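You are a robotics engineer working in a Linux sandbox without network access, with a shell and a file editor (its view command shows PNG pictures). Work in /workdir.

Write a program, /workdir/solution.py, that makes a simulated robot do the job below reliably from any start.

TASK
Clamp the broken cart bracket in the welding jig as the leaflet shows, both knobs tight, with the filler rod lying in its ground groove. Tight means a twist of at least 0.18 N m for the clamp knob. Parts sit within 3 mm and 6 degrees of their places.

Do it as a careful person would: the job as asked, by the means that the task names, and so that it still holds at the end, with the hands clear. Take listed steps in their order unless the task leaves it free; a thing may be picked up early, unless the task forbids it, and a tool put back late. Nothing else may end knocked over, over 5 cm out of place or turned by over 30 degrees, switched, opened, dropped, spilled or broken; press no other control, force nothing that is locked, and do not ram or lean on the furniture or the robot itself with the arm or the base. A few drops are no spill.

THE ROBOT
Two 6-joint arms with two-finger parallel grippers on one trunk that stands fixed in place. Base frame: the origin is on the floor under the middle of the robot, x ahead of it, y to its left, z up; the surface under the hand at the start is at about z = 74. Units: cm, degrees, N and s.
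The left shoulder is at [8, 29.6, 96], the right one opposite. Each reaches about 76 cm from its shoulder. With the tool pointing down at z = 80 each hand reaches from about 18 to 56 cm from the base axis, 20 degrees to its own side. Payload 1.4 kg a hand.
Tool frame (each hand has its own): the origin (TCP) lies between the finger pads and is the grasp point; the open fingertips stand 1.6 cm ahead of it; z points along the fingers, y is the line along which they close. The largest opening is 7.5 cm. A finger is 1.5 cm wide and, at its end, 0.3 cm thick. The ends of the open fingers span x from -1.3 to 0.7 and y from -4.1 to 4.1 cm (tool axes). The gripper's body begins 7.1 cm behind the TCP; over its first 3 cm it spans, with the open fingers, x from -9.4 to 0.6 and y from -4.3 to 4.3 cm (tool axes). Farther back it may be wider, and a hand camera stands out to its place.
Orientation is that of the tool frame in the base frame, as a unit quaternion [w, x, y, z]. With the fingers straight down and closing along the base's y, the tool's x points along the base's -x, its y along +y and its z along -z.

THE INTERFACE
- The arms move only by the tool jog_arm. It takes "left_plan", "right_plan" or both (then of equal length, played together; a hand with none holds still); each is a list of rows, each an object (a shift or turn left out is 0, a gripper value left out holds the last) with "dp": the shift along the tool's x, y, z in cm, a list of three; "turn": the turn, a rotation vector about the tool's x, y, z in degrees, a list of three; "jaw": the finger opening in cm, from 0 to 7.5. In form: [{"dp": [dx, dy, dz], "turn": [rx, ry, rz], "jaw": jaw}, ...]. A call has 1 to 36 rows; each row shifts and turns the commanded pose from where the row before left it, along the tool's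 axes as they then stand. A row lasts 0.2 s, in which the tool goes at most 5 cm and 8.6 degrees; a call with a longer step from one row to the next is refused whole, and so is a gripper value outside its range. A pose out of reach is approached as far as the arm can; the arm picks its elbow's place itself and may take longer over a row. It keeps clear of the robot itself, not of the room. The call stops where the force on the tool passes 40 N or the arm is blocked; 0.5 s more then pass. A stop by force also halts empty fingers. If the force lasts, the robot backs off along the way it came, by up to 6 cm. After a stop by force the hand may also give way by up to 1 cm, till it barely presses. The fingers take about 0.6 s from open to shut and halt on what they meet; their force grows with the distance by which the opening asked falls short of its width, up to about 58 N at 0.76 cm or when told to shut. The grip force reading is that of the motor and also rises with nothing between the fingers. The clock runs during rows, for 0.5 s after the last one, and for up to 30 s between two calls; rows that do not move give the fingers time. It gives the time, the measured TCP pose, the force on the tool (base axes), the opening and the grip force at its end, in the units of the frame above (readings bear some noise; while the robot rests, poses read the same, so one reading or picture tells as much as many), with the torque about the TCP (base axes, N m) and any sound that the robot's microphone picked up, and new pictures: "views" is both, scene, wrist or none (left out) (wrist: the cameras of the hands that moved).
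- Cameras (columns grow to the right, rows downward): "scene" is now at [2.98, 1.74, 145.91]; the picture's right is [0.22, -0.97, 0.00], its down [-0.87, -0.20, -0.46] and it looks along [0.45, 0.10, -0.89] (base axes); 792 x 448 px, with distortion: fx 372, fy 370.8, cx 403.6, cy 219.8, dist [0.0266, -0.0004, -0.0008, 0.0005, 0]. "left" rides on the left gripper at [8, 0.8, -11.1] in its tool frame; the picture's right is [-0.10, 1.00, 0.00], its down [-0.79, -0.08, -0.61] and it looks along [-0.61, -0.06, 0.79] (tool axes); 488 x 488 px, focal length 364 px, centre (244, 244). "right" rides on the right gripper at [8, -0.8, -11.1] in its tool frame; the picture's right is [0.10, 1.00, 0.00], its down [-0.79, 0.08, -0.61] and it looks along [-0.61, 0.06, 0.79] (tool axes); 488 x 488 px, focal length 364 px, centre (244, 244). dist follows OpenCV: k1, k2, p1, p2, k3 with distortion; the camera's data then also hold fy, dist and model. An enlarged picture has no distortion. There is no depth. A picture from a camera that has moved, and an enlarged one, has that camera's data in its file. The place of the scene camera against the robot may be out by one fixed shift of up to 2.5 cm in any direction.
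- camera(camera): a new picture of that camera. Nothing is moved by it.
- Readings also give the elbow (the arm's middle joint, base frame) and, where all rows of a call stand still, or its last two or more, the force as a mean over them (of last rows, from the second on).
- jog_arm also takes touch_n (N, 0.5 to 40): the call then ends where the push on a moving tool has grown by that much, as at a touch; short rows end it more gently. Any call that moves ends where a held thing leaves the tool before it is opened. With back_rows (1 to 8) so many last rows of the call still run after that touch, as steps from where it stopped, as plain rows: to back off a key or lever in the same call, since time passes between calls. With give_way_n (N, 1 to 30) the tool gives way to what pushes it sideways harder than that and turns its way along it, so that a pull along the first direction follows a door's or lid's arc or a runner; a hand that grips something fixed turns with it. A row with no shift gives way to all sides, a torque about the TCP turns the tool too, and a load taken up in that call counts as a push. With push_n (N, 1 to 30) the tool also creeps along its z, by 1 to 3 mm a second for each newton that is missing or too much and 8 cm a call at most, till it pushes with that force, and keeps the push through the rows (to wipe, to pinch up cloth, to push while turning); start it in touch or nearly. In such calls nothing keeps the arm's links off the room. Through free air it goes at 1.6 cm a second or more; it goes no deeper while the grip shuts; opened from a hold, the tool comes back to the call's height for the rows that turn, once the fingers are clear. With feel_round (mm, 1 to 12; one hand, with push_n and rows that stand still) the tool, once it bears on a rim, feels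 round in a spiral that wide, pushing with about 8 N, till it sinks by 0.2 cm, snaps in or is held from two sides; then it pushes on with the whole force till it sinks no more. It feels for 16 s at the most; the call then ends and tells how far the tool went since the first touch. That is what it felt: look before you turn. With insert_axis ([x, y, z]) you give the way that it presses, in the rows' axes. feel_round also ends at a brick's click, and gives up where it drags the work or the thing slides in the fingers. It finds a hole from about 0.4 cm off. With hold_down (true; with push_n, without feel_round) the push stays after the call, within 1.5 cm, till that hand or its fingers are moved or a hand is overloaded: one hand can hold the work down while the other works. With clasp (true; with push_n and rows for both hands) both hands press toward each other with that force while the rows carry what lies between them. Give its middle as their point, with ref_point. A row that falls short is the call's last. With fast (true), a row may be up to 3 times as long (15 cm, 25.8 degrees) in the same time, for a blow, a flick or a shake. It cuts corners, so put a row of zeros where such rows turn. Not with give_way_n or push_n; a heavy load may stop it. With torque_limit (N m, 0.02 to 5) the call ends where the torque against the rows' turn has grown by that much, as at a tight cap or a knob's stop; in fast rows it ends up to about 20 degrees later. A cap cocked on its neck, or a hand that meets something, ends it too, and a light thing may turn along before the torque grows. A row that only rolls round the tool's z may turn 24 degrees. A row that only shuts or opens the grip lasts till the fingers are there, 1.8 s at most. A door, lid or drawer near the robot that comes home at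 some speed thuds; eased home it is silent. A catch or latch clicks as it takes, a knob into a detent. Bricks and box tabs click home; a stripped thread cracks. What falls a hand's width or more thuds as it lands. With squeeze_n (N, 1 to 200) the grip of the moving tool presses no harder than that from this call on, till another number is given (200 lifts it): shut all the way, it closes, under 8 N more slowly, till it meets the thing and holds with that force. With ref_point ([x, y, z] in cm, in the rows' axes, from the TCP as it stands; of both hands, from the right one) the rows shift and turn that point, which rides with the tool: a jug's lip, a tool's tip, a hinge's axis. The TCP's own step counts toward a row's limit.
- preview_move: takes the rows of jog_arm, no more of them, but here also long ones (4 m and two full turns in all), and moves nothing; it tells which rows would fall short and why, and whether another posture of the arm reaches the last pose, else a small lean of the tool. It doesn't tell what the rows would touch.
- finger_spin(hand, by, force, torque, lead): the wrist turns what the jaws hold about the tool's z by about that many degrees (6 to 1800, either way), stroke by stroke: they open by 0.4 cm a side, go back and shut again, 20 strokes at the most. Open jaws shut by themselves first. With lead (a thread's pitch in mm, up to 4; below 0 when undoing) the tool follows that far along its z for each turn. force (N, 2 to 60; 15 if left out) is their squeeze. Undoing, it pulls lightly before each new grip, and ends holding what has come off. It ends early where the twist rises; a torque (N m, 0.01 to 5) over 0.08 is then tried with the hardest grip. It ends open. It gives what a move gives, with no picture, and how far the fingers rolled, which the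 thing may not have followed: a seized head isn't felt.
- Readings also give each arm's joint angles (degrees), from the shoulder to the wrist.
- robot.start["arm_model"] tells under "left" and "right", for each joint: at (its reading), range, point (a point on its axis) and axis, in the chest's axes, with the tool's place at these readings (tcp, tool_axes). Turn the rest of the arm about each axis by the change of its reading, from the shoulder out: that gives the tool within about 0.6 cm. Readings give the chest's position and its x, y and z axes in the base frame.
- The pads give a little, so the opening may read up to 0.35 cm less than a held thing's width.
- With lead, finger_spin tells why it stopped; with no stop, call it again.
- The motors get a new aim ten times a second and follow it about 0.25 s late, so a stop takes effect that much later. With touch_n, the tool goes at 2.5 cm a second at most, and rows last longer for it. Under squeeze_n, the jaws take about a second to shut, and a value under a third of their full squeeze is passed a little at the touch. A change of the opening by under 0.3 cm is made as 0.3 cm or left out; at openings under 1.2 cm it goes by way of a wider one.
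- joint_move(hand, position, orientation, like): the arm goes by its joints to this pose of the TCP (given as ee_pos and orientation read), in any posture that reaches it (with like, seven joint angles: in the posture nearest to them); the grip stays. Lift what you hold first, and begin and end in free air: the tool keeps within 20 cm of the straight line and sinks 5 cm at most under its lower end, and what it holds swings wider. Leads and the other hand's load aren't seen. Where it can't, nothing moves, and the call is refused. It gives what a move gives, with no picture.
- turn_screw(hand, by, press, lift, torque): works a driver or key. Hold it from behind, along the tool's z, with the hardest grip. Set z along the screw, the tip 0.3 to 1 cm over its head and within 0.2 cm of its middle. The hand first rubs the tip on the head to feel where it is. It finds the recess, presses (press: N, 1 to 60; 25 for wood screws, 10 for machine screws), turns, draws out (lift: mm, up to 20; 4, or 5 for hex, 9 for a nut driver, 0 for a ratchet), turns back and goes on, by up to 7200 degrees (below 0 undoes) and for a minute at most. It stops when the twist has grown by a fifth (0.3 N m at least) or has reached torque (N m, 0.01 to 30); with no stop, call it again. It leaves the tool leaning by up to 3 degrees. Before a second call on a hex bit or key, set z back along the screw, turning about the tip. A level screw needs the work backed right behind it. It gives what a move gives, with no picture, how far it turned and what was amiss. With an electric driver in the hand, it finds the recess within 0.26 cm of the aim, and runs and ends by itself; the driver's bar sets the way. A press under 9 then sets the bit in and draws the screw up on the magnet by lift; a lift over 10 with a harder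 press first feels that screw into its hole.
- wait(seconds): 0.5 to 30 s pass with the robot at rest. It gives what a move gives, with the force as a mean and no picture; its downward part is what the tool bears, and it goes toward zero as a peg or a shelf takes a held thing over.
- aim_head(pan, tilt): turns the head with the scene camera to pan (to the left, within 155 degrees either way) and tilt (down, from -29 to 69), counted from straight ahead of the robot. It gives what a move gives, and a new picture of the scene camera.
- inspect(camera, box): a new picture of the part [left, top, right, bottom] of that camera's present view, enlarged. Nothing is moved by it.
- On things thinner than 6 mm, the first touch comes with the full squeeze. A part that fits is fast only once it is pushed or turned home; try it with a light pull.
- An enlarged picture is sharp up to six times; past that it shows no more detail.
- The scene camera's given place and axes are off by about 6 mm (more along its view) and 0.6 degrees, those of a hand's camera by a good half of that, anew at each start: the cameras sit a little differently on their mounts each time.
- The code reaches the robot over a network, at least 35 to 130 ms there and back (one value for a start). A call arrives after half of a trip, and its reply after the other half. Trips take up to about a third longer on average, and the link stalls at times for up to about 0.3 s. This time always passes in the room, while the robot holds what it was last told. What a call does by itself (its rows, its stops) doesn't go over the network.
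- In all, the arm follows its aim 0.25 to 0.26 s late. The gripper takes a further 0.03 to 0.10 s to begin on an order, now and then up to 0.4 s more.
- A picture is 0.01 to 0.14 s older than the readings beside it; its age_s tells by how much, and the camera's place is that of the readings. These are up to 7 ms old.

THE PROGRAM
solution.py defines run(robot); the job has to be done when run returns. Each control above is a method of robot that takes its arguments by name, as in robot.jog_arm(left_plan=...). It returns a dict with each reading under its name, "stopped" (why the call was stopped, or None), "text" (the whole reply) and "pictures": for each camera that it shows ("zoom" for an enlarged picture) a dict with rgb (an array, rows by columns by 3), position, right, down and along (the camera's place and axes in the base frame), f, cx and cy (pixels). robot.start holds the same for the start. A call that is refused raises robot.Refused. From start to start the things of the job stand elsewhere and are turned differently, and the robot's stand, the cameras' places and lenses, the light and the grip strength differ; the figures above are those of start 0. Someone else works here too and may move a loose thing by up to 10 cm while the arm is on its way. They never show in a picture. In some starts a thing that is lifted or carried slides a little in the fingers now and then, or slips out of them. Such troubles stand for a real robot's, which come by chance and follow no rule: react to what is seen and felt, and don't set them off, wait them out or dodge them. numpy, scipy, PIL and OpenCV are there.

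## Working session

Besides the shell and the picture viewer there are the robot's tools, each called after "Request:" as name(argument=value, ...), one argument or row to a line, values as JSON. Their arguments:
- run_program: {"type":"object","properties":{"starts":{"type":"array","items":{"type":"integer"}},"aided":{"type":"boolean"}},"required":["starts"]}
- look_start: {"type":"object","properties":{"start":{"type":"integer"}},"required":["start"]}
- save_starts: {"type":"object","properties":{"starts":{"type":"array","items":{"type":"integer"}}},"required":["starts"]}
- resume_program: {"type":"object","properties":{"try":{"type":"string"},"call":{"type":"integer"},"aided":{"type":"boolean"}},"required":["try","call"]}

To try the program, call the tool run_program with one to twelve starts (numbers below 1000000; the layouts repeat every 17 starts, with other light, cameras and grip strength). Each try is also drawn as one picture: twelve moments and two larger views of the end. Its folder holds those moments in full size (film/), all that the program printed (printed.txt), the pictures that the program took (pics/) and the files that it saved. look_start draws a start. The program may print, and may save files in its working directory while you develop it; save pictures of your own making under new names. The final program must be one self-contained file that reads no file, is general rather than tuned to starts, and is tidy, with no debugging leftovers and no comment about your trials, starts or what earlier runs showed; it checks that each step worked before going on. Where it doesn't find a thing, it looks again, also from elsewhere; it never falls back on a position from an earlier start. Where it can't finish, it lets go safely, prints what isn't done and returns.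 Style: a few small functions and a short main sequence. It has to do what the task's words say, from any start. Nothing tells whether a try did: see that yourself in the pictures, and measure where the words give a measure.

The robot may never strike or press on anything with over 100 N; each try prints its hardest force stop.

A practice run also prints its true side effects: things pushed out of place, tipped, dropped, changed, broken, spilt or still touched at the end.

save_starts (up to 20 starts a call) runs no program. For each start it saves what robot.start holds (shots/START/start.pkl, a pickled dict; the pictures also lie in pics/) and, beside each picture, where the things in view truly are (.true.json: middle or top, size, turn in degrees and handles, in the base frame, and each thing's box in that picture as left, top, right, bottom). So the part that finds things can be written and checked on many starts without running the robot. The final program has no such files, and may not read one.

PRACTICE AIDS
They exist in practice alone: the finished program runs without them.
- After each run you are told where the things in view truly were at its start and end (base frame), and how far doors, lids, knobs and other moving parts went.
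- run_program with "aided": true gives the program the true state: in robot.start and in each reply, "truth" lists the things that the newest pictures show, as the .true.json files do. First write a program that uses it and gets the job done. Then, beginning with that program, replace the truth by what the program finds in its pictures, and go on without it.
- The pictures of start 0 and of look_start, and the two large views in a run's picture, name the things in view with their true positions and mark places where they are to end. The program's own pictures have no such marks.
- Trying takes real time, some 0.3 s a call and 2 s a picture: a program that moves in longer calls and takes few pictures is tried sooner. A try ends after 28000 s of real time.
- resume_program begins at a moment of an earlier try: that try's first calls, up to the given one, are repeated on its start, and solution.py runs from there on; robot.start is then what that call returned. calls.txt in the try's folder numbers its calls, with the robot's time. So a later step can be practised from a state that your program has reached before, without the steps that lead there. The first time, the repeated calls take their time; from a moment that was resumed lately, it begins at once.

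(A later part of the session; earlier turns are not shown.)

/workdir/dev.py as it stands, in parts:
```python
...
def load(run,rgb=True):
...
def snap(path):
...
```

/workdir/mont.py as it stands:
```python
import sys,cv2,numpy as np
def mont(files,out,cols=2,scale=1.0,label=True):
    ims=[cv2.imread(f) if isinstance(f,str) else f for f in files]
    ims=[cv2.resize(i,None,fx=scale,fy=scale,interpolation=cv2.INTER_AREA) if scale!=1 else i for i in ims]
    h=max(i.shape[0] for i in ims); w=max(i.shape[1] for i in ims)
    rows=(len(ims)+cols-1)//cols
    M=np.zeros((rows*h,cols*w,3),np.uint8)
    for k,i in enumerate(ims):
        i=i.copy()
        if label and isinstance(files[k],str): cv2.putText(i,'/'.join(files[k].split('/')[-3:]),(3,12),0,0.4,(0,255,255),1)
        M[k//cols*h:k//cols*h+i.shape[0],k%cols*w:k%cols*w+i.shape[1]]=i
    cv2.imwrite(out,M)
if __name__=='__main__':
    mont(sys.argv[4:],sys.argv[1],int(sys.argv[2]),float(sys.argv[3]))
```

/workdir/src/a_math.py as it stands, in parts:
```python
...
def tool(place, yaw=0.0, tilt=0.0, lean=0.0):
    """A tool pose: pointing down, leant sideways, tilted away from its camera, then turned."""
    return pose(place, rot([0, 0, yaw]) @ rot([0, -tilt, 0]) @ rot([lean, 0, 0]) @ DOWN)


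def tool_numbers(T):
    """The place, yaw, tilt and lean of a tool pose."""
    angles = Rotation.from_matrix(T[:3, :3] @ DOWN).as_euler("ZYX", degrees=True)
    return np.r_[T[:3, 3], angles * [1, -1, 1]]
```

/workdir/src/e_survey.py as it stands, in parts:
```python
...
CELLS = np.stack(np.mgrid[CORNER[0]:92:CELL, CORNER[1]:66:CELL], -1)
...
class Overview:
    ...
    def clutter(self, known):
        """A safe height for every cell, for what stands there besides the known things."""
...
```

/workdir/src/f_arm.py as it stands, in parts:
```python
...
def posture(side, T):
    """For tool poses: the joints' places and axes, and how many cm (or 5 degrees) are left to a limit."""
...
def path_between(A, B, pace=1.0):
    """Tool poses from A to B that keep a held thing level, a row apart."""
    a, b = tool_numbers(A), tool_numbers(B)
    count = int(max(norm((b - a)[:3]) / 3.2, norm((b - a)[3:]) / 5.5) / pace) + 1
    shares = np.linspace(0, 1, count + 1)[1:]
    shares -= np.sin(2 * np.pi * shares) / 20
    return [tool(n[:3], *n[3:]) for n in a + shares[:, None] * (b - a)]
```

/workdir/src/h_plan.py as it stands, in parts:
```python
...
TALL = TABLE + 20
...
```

```bash
cd /workdir && cat > t25.py <<'E'
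from dev import *
for s,n in ((3,637),(20,669)):
    L=load(f'028_start{s}',False); r=L[n][2]; print(r['left_ee_pos'],r['left_elbow'],r['left_joint angles'],r['left_wrist_force'])
    b=snap([f for f in sorted(glob.glob(f'runs/028_start{s}/snap_*plan*')) if int(f.split('_')[-2])<n][-1])[0]
    a=b.arms[0]; print('home elbow',posture(1,a.read)[0][2:4], 'wall y',[CELLS[0,:,1][(b.clutter[i]>TALL)&(CELLS[0,:,1]>20)][:1] for i in (0,100,160,200)],[CELLS[0,:,1][(b.clutter[i]>TALL)&(CELLS[0,:,1]<-20)][-1:] for i in (0,100,160,200)])
    for T in path_between(a.pose,tool((22.5,-21,87),-104,40))[:12]: print('  ',tool_numbers(T)[:4],posture(1,T)[0][2],posture(1,T)[0][3])
# all elbows in runs
for d in sorted(glob.glob('runs/02[68]_start*')):
    L=pickle.load(open(d+'/log.pkl','rb')); E=np.array([e[2]['left_elbow'] for e in L if 'left_elbow' in e[2]]); print(d[5:],E[E[:,1].argmax()],end='; ')
E
python3 t25.py
```

```text
[21.66, 19.22, 101.17] [-7.4, 37.3, 115.98] [28.5, -40.8, 0.0, 127.6, 58.8, 79.2, -14.4] [-1.1, 0.1, -1.2]
home elbow [[ -5.81  23.69 117.45]
 [ 13.89  34.22 129.16]] wall y [array([43.75]), array([43.75]), array([43.75]), array([43.75])] [array([-54.25]), array([-56.25]), array([-52.5]), array([-61.75])]
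   [ 22.05  30.27 106.31 -27.58] [ -7.8   25.74 116.65] [ 13.27  32.24 128.9 ]
   [ 22.07  28.11 105.5  -30.8 ] [ -9.05  28.01 116.04] [ 13.01  30.93 127.91]
   [ 22.09  25.74 104.6  -34.33] [ -9.64  30.87 115.62] [ 12.91  29.61 126.83]
   [ 22.11  23.09 103.61 -38.27] [ -9.28  33.95 115.51] [ 13.07  28.17 125.68]
   [ 22.14  20.13 102.49 -42.69] [ -7.91  36.61 115.85] [ 13.51  26.43 124.43]
   [ 22.17  16.85 101.26 -47.57] [ -5.79  38.27 116.69] [ 14.18  24.26 123.11]
   [ 22.2   13.3   99.92 -52.88] [ -3.28  38.64 117.94] [ 14.97  21.65 121.7 ]
   [ 22.23   9.53  98.5  -58.49] [ -0.69  37.71 119.41] [ 15.82  18.67 120.22]
   [ 22.27   5.66  97.04 -64.26] [  1.83  35.69 120.8 ] [ 16.69  15.42 118.71]
   [ 22.3    1.78  95.58 -70.04] [  4.14  32.9  121.83] [ 17.55  12.05 117.22]
   [ 22.33  -1.98  94.16 -75.65] [  6.17  29.71 122.35] [ 18.38   8.65 115.77]
   [ 22.36  -5.54  92.82 -80.95] [  7.89  26.47 122.32] [ 19.17   5.34 114.42]
[21.14, 19.96, 101.18] [-8.8, 37.29, 114.88] [26.4, -44.4, 0.0, 129.3, 59.0, 78.2, -15.0] [1.4, 2.7, -1.2]
home elbow [[ -5.48  22.62 117.26]
 [ 13.22  34.64 129.16]] wall y [array([42.25]), array([42.5]), array([42.25]), array([42.25])] [array([-55.75]), array([-57.]), array([-52.]), array([-55.25])]
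   [ 21.82  29.83 106.36 -27.85] [ -8.39  26.26 116.31] [ 12.78  31.76 128.87]
   [ 21.85  27.69 105.54 -31.06] [ -9.47  28.74 115.75] [ 12.57  30.54 127.88]
   [ 21.88  25.34 104.65 -34.58] [ -9.82  31.7  115.4 ] [ 12.54  29.3  126.82]
   [ 21.91  22.72 103.65 -38.51] [ -9.21  34.73 115.38] [ 12.78  27.89 125.67]
   [ 21.95  19.78 102.53 -42.91] [ -7.67  37.21 115.8 ] [ 13.28  26.16 124.44]
   [ 22.    16.53 101.29 -47.78] [ -5.49  38.65 116.7 ] [ 13.99  23.98 123.13]
   [ 22.04  13.    99.95 -53.06] [ -3.01  38.83 117.98] [ 14.8   21.38 121.72]
   [ 22.09   9.27  98.53 -58.65] [ -0.48  37.77 119.45] [ 15.66  18.41 120.24]
   [ 22.15   5.43  97.06 -64.4 ] [  1.96  35.67 120.83] [ 16.54  15.2  118.73]
   [ 22.2    1.59  95.6  -70.16] [  4.21  32.84 121.85] [ 17.41  11.85 117.23]
   [ 22.25  -2.14  94.18 -75.75] [  6.2   29.65 122.35] [ 18.26   8.49 115.79]
   [ 22.29  -5.67  92.84 -81.03] [  7.9   26.41 122.32] [ 19.07   5.22 114.43]
026_start0 [ 16.49  34.21 120.69]; 026_start1 [ 30.    36.   109.41]; 026_start10 [ 22.2   35.48 117.69]; 026_start11 [ 28.82  33.89 111.89]; 026_start13 [ 20.8   32.01 119.01]; 026_start2 [ 14.01  31.1  121.7 ]; 026_start3 [ 15.5   30.29 121.29]; 026_start6 [ 23.5   32.21 117.29]; 026_start7 [ 29.02  30.4  111.89]; 026_start8 [ 24.52  36.81 115.61]; 026_start9 [ 10.89  28.7  122.2 ]; 028_start1 [ 26.79  37.52 113.2 ]; 028_start13 [ 29.33  29.72 111.6 ]; 028_start2 [ 17.19  31.6  120.7 ]; 028_start20 [ -8.69  37.3  115.  ]; 028_start22 [ 20.79  36.6  118.2 ]; 028_start29 [ 14.31  30.3  121.6 ]; 028_start3 [ -7.4   37.3  115.98]; 028_start30 [ 28.7   29.81 112.4 ]; 028_start31 [ 18.89  29.51 119.99]; 028_start33 [ 28.89  35.5  111.3 ]; 028_start39 [ 20.08  36.9  118.62]; 
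```

```bash
cd /workdir; ls; wc -l src/*
```

```text
build.py
dbg.py
dev.py
ed.py
mont.py
old
pics
res.py
runs
shots
solution.py
src
st.py
st2.py
start0
t1.py
t10.py
t11.py
t12.py
t13.py
t14.py
t15.py
t16.py
t17.py
t18.py
t19.py
t2.py
t20.py
t21.py
t22.py
t23.py
t24.py
t25.py
t3.py
t4.py
t5.py
t6.py
t7.py
t8.py
t9.py
v
x1.py
x2.py
x3.py
x4.py
x5.py
x6.py
x7.py
  110 src/a_math.py
   97 src/b_shapes.py
  136 src/c_parts.py
  174 src/d_vision.py
   94 src/e_survey.py
  177 src/f_arm.py
  149 src/g_bench.py
  239 src/h_plan.py
  186 src/i_handle.py
   62 src/j_knob.py
   67 src/k_hunt.py
  143 src/l_main.py
 1634 total
```

```bash
cd /workdir; cat src/a_math.py src/b_shapes.py src/c_parts.py
```

```text
"""Sets up the broken cart bracket in the welding jig, in the order that the leaflet shows.

Lengths are in cm and angles in degrees. A pose is a 4 x 4 matrix; a motion is six numbers, a
rotation vector and a shift. Everything is measured by fitting edge models of the parts to pictures.
"""
import collections
import functools
import itertools

import cv2
import numpy as np
from scipy import ndimage
from scipy.spatial import ConvexHull
from scipy.spatial.transform import Rotation

TABLE = 74.0
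SIDE = {"left": 1.0, "right": -1.0}
X, Y, UP = np.eye(3)
DOWN = np.diag([-1.0, 1.0, -1.0])


class Trouble(Exception):
    """A step that did not work."""


# ---------------------------------------------------------------- poses

def rot(vector):
    return cv2.Rodrigues(np.radians(np.asarray(vector, float)))[0]


def rotvec(R):
    return Rotation.from_matrix(R).as_rotvec(degrees=True)


def pose(place=(0, 0, 0), R=None):
    T = np.eye(4)
    T[:3, 3] = place
    if R is not None:
        T[:3, :3] = R
    return T


def flat(x=0.0, y=0.0, z=0.0, yaw=0.0):
    return pose((x, y, z), rot(yaw * UP))


def inv(T):
    return pose(-T[:3, :3].T @ T[:3, 3], T[:3, :3].T)


def apply(T, points):
    return points @ T[:3, :3].T + T[:3, 3]


def about(place, vector):
    """A turn about an axis through a place; also for many at once."""
    R = Rotation.from_rotvec(vector, degrees=True).as_matrix()
    T = np.zeros((*R.shape[:-2], 4, 4)) + np.eye(4)
    T[..., :3, :3], T[..., :3, 3] = R, place - (R @ place[..., None])[..., 0]
    return T


def moved(T, motion):
    return pose(T[:3, 3] + motion[3:], rot(motion[:3]) @ T[:3, :3])


def motion_between(A, B):
    return np.r_[rotvec(B[:3, :3] @ A[:3, :3].T), B[:3, 3] - A[:3, 3]]


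def raised(T, height):
    return pose(height * UP) @ T


def heading(T):
    return bearing(T[:, 0])


def bearing(vector):
    return np.degrees(np.arctan2(vector[1], vector[0]))


def righting(direction):
    """The smallest turn that brings a direction upward."""
    return unit(np.cross(direction, UP) + 1e-7 * X) * np.degrees(np.arccos(np.clip(unit(direction)[2], -1, 1)))


def norm(vectors):
    return np.linalg.norm(vectors, axis=-1)


def unit(vectors):
    return vectors / np.maximum(norm(vectors), 1e-9)[..., None]


def spread(turn, shift):
    """The covariance of a motion with these standard deviations."""
    return np.diag(np.r_[np.ones(3) * turn, np.ones(3) * shift] ** 2)


def tool(place, yaw=0.0, tilt=0.0, lean=0.0):
    """A tool pose: pointing down, leant sideways, tilted away from its camera, then turned."""
    return pose(place, rot([0, 0, yaw]) @ rot([0, -tilt, 0]) @ rot([lean, 0, 0]) @ DOWN)


def tool_numbers(T):
    """The place, yaw, tilt and lean of a tool pose."""
    angles = Rotation.from_matrix(T[:3, :3] @ DOWN).as_euler("ZYX", degrees=True)
    return np.r_[T[:3, 3], angles * [1, -1, 1]]
# ---------------------------------------------------------------- shapes

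def circle(radius, x=0.0, y=0.0, angles=np.arange(0, 360, 15.0)):
    return np.c_[x + radius * np.cos(np.radians(angles)), y + radius * np.sin(np.radians(angles))]


def oblong(x0, x1, y0, y1, corner=0.0):
    middles = [(x1 - corner, y1 - corner), (x0 + corner, y1 - corner),
               (x0 + corner, y0 + corner), (x1 - corner, y0 + corner)]
    arc = np.linspace(0, 90, 5 if corner else 1)
    return np.vstack([circle(corner, x, y, arc + 90 * i) for i, (x, y) in enumerate(middles)])


def level(outline, z):
    return np.c_[outline, np.full(len(outline), z)]


class Shape:
    """Points along the edges of a thing, and the convex solids that it is made of.

    A row of `edges` holds a place, the edge's direction, the normals of its two faces, whether it
    is a sharp crease, and the length that it stands for. A solid is its corners and its planes.
    """

    def __init__(self, edges=np.zeros((0, 14)), solids=()):
        self.edges, self.solids = edges, list(solids)

    def __add__(self, other):
        return Shape(np.vstack([self.edges, other.edges]), self.solids + other.solids)

    def at(self, T):
        edges = self.edges.copy()
        edges[:, :12] = (edges[:, :12].reshape(-1, 3) @ T[:3, :3].T).reshape(-1, 12)
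        edges[:, :3] += T[:3, 3]
        back = inv(T)
        return Shape(edges, [(apply(T, corners), planes @ back) for corners, planes in self.solids])

    def corners(self):
        return np.vstack([corners for corners, _ in self.solids])

    def middle(self):
        return (self.corners().min(0) + self.corners().max(0)) / 2

    def hides(self, points, eye, margin):
        """Which points lie behind the shape, grown by the margin, as seen from the eye."""
        hidden = np.zeros(len(points), bool)
        sight = unit(points - eye)
        for corners, planes in self.solids:
            middle = corners.mean(0)
            miss = (middle - eye) @ (middle - eye) - (sight @ (middle - eye)) ** 2
            near = np.flatnonzero(~hidden & (miss < (norm(corners - middle).max() + 0.3) ** 2))
            outside = points[near] @ planes[:, :3].T + planes[:, 3] - margin
            rate = (eye - points[near]) @ planes[:, :3].T + 1e-9
            crossing = -outside / rate
            hidden[near] = np.where(rate < 0, crossing, 0).max(1) < np.where(rate > 0, crossing, 1).min(1)
        return hidden


def edge(a, b, face, other_face, crease=True, spacing=0.15):
    length = norm(b - a)
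    count = int(length / spacing) + 1
    places = a + np.outer((np.arange(count) + 0.5) / count, b - a)
    return np.c_[places, np.tile(np.r_[unit(b - a), face, other_face, crease, length / count], (count, 1))]


def skin(*rings, foot=True):
    """The edges of a surface through closed rings, from the lowest to the highest."""
    bands = [unit(np.cross(np.roll(a, -1, 0) - a, b - a)) for a, b in zip(rings, rings[1:])]
    count = len(rings[0])
    faces = [np.tile(-UP, (count, 1)), *bands, np.tile(UP, (count, 1))]
    rows = []
    for (k, ring), i in itertools.product(enumerate(rings), range(count)):
        face, above, beside = faces[k][i], faces[k + 1][i], faces[k][i - 1]
        if k or foot:
            rows.append(edge(ring[i], ring[(i + 1) % count], face, above, face @ above < 0.8))
        if k:
            rows.append(edge(rings[k - 1][i], ring[i], face, beside, face @ beside < 0.7))
    return Shape(np.vstack(rows))


def solid(*rings):
    corners = np.vstack(rings)
    return Shape(solids=[(corners, np.unique(ConvexHull(corners).equations.round(4), axis=0))])


def convex(*rings, foot=True):
    return skin(*rings, foot=foot) + solid(*rings)


def prism(outline, bottom, top, foot=True):
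    return convex(level(outline, bottom), level(outline, top), foot=foot)


def rim(outline, z):
    """The edge of a hole in a level face."""
    ring = level(outline, z)
    return Shape(np.vstack([edge(a, b, UP, UP) for a, b in zip(ring, np.roll(ring, -1, 0))]))
# ---------------------------------------------------------------- the jig and its parts

PLATE, BOSS = 1.65, 2.34                      # heights of the jig's plate and of its bosses
PIN_X, PIN_Y = -1.15, 8.6
STUD_X, DOWEL_X, POST_Y = 2.07, 4.7, 4.245
STUD_TOP, DOWEL_TOP = 6.23, 5.95


def post(radius, tip_radius, taper, x, y, bottom, top):
    return convex(level(circle(radius, x, y), bottom), level(circle(radius, x, y), top - taper),
                  level(circle(tip_radius, x, y), top), foot=False)


def jig_shape():
    shape = prism(oblong(-6.7, 6.7, -13.62, 13.62, 0.6), 0, PLATE) + rim(oblong(-4.3, 1.95, -1.7, 1.7), PLATE)
    for s in (1, -1):
        shape += prism(circle(1.525, PIN_X, s * PIN_Y), PLATE, BOSS, foot=False)
        shape += rim(circle(0.66, PIN_X, s * PIN_Y), BOSS)
        shape += post(0.39, 0.3, 0.1, STUD_X, s * POST_Y, PLATE, STUD_TOP)
        shape += post(0.3, 0.15, 0.25, DOWEL_X, s * POST_Y, PLATE, DOWEL_TOP)
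    return shape


def half_shape(head):
    """Half of the bracket: a head around the origin, and a bevelled shank along -y."""
    def rings(outline):
        return [level(np.vstack([outline, [-1.47, -length], [1.47, -length]]), z)
                for length, z in ((8.55, 0), (8.55, 1.585), (8.13, 2))]

    return (skin(*rings(head)) + rim(circle(0.66), 2) + solid(level(head, 0), level(head, 2))
            + solid(*rings([[1.47, 0], [-1.47, 0]])))


def knob_shape():
    angles = np.arange(0, 360, 9.0)
    star = circle(1, angles=angles) * (1.637 + 0.193 * np.cos(np.radians(5 * angles)))[:, None]
    shape = skin(level(star, 1.15), level(star, 2.07), level(0.872 * star, 2.3)) + prism(circle(0.88), 0, 1.15)
    for k in range(5):
        lobe = np.vstack([star[np.arange(8 * k - 4, 8 * k + 5)], [0, 0]])
        shape += solid(level(lobe, 1.15), level(lobe, 2.07), level(0.872 * lobe, 2.3))
    return shape


def rest_shape():
    shape = prism(oblong(-3.4, 3.4, -1.5, 1.5), 0, 0.3)
    for x in (-2.22, 2.22):
        shape += prism(oblong(x - 0.4, x + 0.4, -1.5, 1.5), 0.3, 1.4, foot=False)
        for y in (-0.5, 0.5):
            shape += prism(oblong(x - 0.4, x + 0.4, y - 0.15, y + 0.15), 1.4, 1.7, foot=False)
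    return shape


def finger_shape(s):
    rings = [level(oblong(-0.706 - 0.728 * (1.644 - z), front, *sorted([s * 0.03, s * (0.03 + thick)])), z)
             for z, front, thick in ((-5, 0.6, 2.35), (-1.127, 0.614, 0.714), (1.644, 0.554, 0.265))]
    shape = skin(*rings, foot=False) + solid(*rings[:2]) + solid(*rings[1:])
    shape.edges[:, 12] = 0
    return shape


SQUARE = oblong(-2.41, 2.41, -2.03, 2.42, 0.43)
SHAPES = {
    "jig": jig_shape(),
    "block": prism(oblong(-3, 3, -1.6, 1.6), 0, 2),
    "pin": convex(*[level(circle(r), z) for r, z in ((0.45, 0), (0.6, 0.15), (0.6, 5.25), (0.45, 5.4))]),
    "heel": prism(oblong(-0.79, 0.79, -6, 6, 0.2), 0, 2.8)
            + rim(circle(0.36, 0, POST_Y), 2.8) + rim(circle(0.36, 0, -POST_Y), 2.8),
    "round": half_shape(circle(2.25, angles=np.linspace(-49.2, 229.2, 32))),
    "square": half_shape(np.vstack([[1.47, -2.03], SQUARE[15:], SQUARE[:15], [-1.47, -2.03]])),
    "strap": prism(oblong(-4.24, 3.52, -1.08, 1.08, 0.385), 0, 1)
             + rim(circle(0.47), 1) + rim(circle(0.37, DOWEL_X - STUD_X), 1),
    "knob": knob_shape(),
    "rod": prism(circle(0.25), -3.5, 3.5).at(pose((0, 0, 0.25), rot([0, 90, 0]))),
    "pin block": prism(oblong(-2, 2, -4.2, 4.2), 0, 2.3),
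    "rod rest": rest_shape(),
}
PERIOD = {"block": 180, "pin": 15, "heel": 180, "knob": 72, "rod": 180, "pin block": 180, "rod rest": 180}
COLOUR = {"block": "copper", "heel": "blue", "strap": "red"}
HOLDERS = {"pin block": ("pin", [flat(0, 2.2, 0.5), flat(0, -2.2, 0.5)]), "rod rest": ("rod", [flat(z=1.4)])}
# Where the fingers take a part, the line along which they close, and a price. Dear grips only move it about.
DEAR = 2
SHANK_GRIPS = [((0, -5, 1.15), X, 1.3), ((0, -7.4, 1.15), X, 1.8), ((0, -2.5, 1), UP, DEAR)]
GRIPS = {
    "block": [((0, 0, 1.85), Y, 0), ((0, 0, 1.85), X, 1.5), ((0, 0, 1), X, DEAR),
              ((-1.5, 0, 1), Y, DEAR), ((-1.5, 0, 1), UP, DEAR)],
    "pin": [((0, 0, 3.95), axis, 0) for axis in level(circle(1)[:12], 0)] + [((0, 0, z), Y, DEAR) for z in (1.2, 2.6)],
    "heel": [((0, y, 1.95), X, abs(y) / 3) for y in (0, -2, 2, -4.5, 4.5)] + [((0, y, 1.4), UP, DEAR) for y in (-4, 0, 4)],
    "round": [((0, 0, 1.15), rot(yaw * UP) @ X, abs(yaw) / 30) for yaw in (0, -15, 15, -30, 30)] + SHANK_GRIPS,
    "square": [((0, -0.8, 1.15), X, 0), ((0, 1, 1.15), X, 0.7)] + SHANK_GRIPS,
    "strap": [((x, 0, 0.95), Y, abs(x) / 3) for x in (0, -1.8, 1.5, -3.2, 2.6)] + [((-2.5, 0, 0.5), UP, DEAR)],
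    "knob": [((0, 0, 1.75), rot(yaw * UP) @ X, 0) for yaw in range(0, 180, 36)] + [((0, 0, 1.65), Y, DEAR)]
            + [(rot(yaw * UP) @ (0, 0.7, 2.15), rot(yaw * UP) @ X, 2 * DEAR) for yaw in range(0, 360, 36)],
    "rod": [((x, 0, 0.25), Y, DEAR * (x != 0)) for x in (0, -1.2, 1.2, -2.6, 2.6)],
}
# The directions in a part that may point upward when it has fallen over.
FALLEN = {"block": [Y, -X], "pin": [X], "heel": [X, Y], "strap": [Y, -X], "knob": [-UP, X, 0.874 * X + 0.486 * UP],
          "round": [-UP, Y, 0.1 * Y + X, 0.1 * Y - X], "square": [-UP, Y, 0.13 * Y + X, 0.13 * Y - X]}
# The leaflet's steps: a part, its pose in the jig, and the height at which it first meets the jig.
STEPS = [
    ("block", flat(-1.17, 0, 0.34), PLATE),
    ("pin", flat(PIN_X, -PIN_Y, 0.4), BOSS),
    ("pin", flat(PIN_X, PIN_Y, 0.4), BOSS),
    ("heel", flat(DOWEL_X, 0, PLATE), DOWEL_TOP),
    ("round", flat(PIN_X, PIN_Y, BOSS), 5.8),
    ("square", flat(PIN_X, -PIN_Y, BOSS, 180), 5.8),
    ("strap", flat(STUD_X, POST_Y, 4.42), STUD_TOP),
    ("strap", flat(STUD_X, -POST_Y, 4.42), STUD_TOP),
    ("knob", flat(STUD_X, POST_Y, 5.45), STUD_TOP),
    ("knob", flat(STUD_X, -POST_Y, 5.45), STUD_TOP),
    ("rod", flat(PIN_X, 0, 3.97), 4.34),
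]
RELEASE = {"block": 0.35, "knob": 0.65, "rod": 0.45}    # how far over its place the hand stops lowering a part
STROKE, PITCH = 72, 0.125                               # a knob's turn from lobe to lobe, and its thread
FINGERS = {s: finger_shape(s) for s in (1, -1)}
PALM = (solid(level(oblong(-5.6, 0.6, -4.3, 4.3), -5), level(oblong(-9.4, 0.6, -4.3, 4.3), -7.1),
              level(oblong(-9.4, 0.6, -5, 5), -12))
        + solid(level(circle(3.6, -4.4), -12), level(circle(3.6, -4.4), -20)))
CAMERA_BOX = solid(*[level(oblong(x0, x1, -2.4, 2.4), z) for x0, x1, z in ((0.6, 9, -14.5), (0.6, 10.6, -12.7), (7, 9.1, -10.3))])


def fingers(opening):
    return FINGERS[1].at(pose((0, opening / 2, 0))) + FINGERS[-1].at(pose((0, -opening / 2, 0)))


def rests(kind, fallen=True):
    """The poses in which a thing lies on the ground around the origin: upright, or also fallen over."""
    for up in [UP] + FALLEN.get(kind, []) * int(fallen):
        T = pose(R=rot(righting(up)))
        shape = SHAPES[kind].at(T)
        yield pose(-np.r_[shape.middle()[:2], shape.corners()[:, 2].min()]) @ T


def levelled(kind, T):
    """A thing's pose turned about its middle to the nearest way in which it can lie."""
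    up = max((T[:3, :3] @ rest[2, :3] for rest in rests(kind)), key=lambda up: up[2])
    return about(apply(T, SHAPES[kind].middle()), righting(up)) @ T
```

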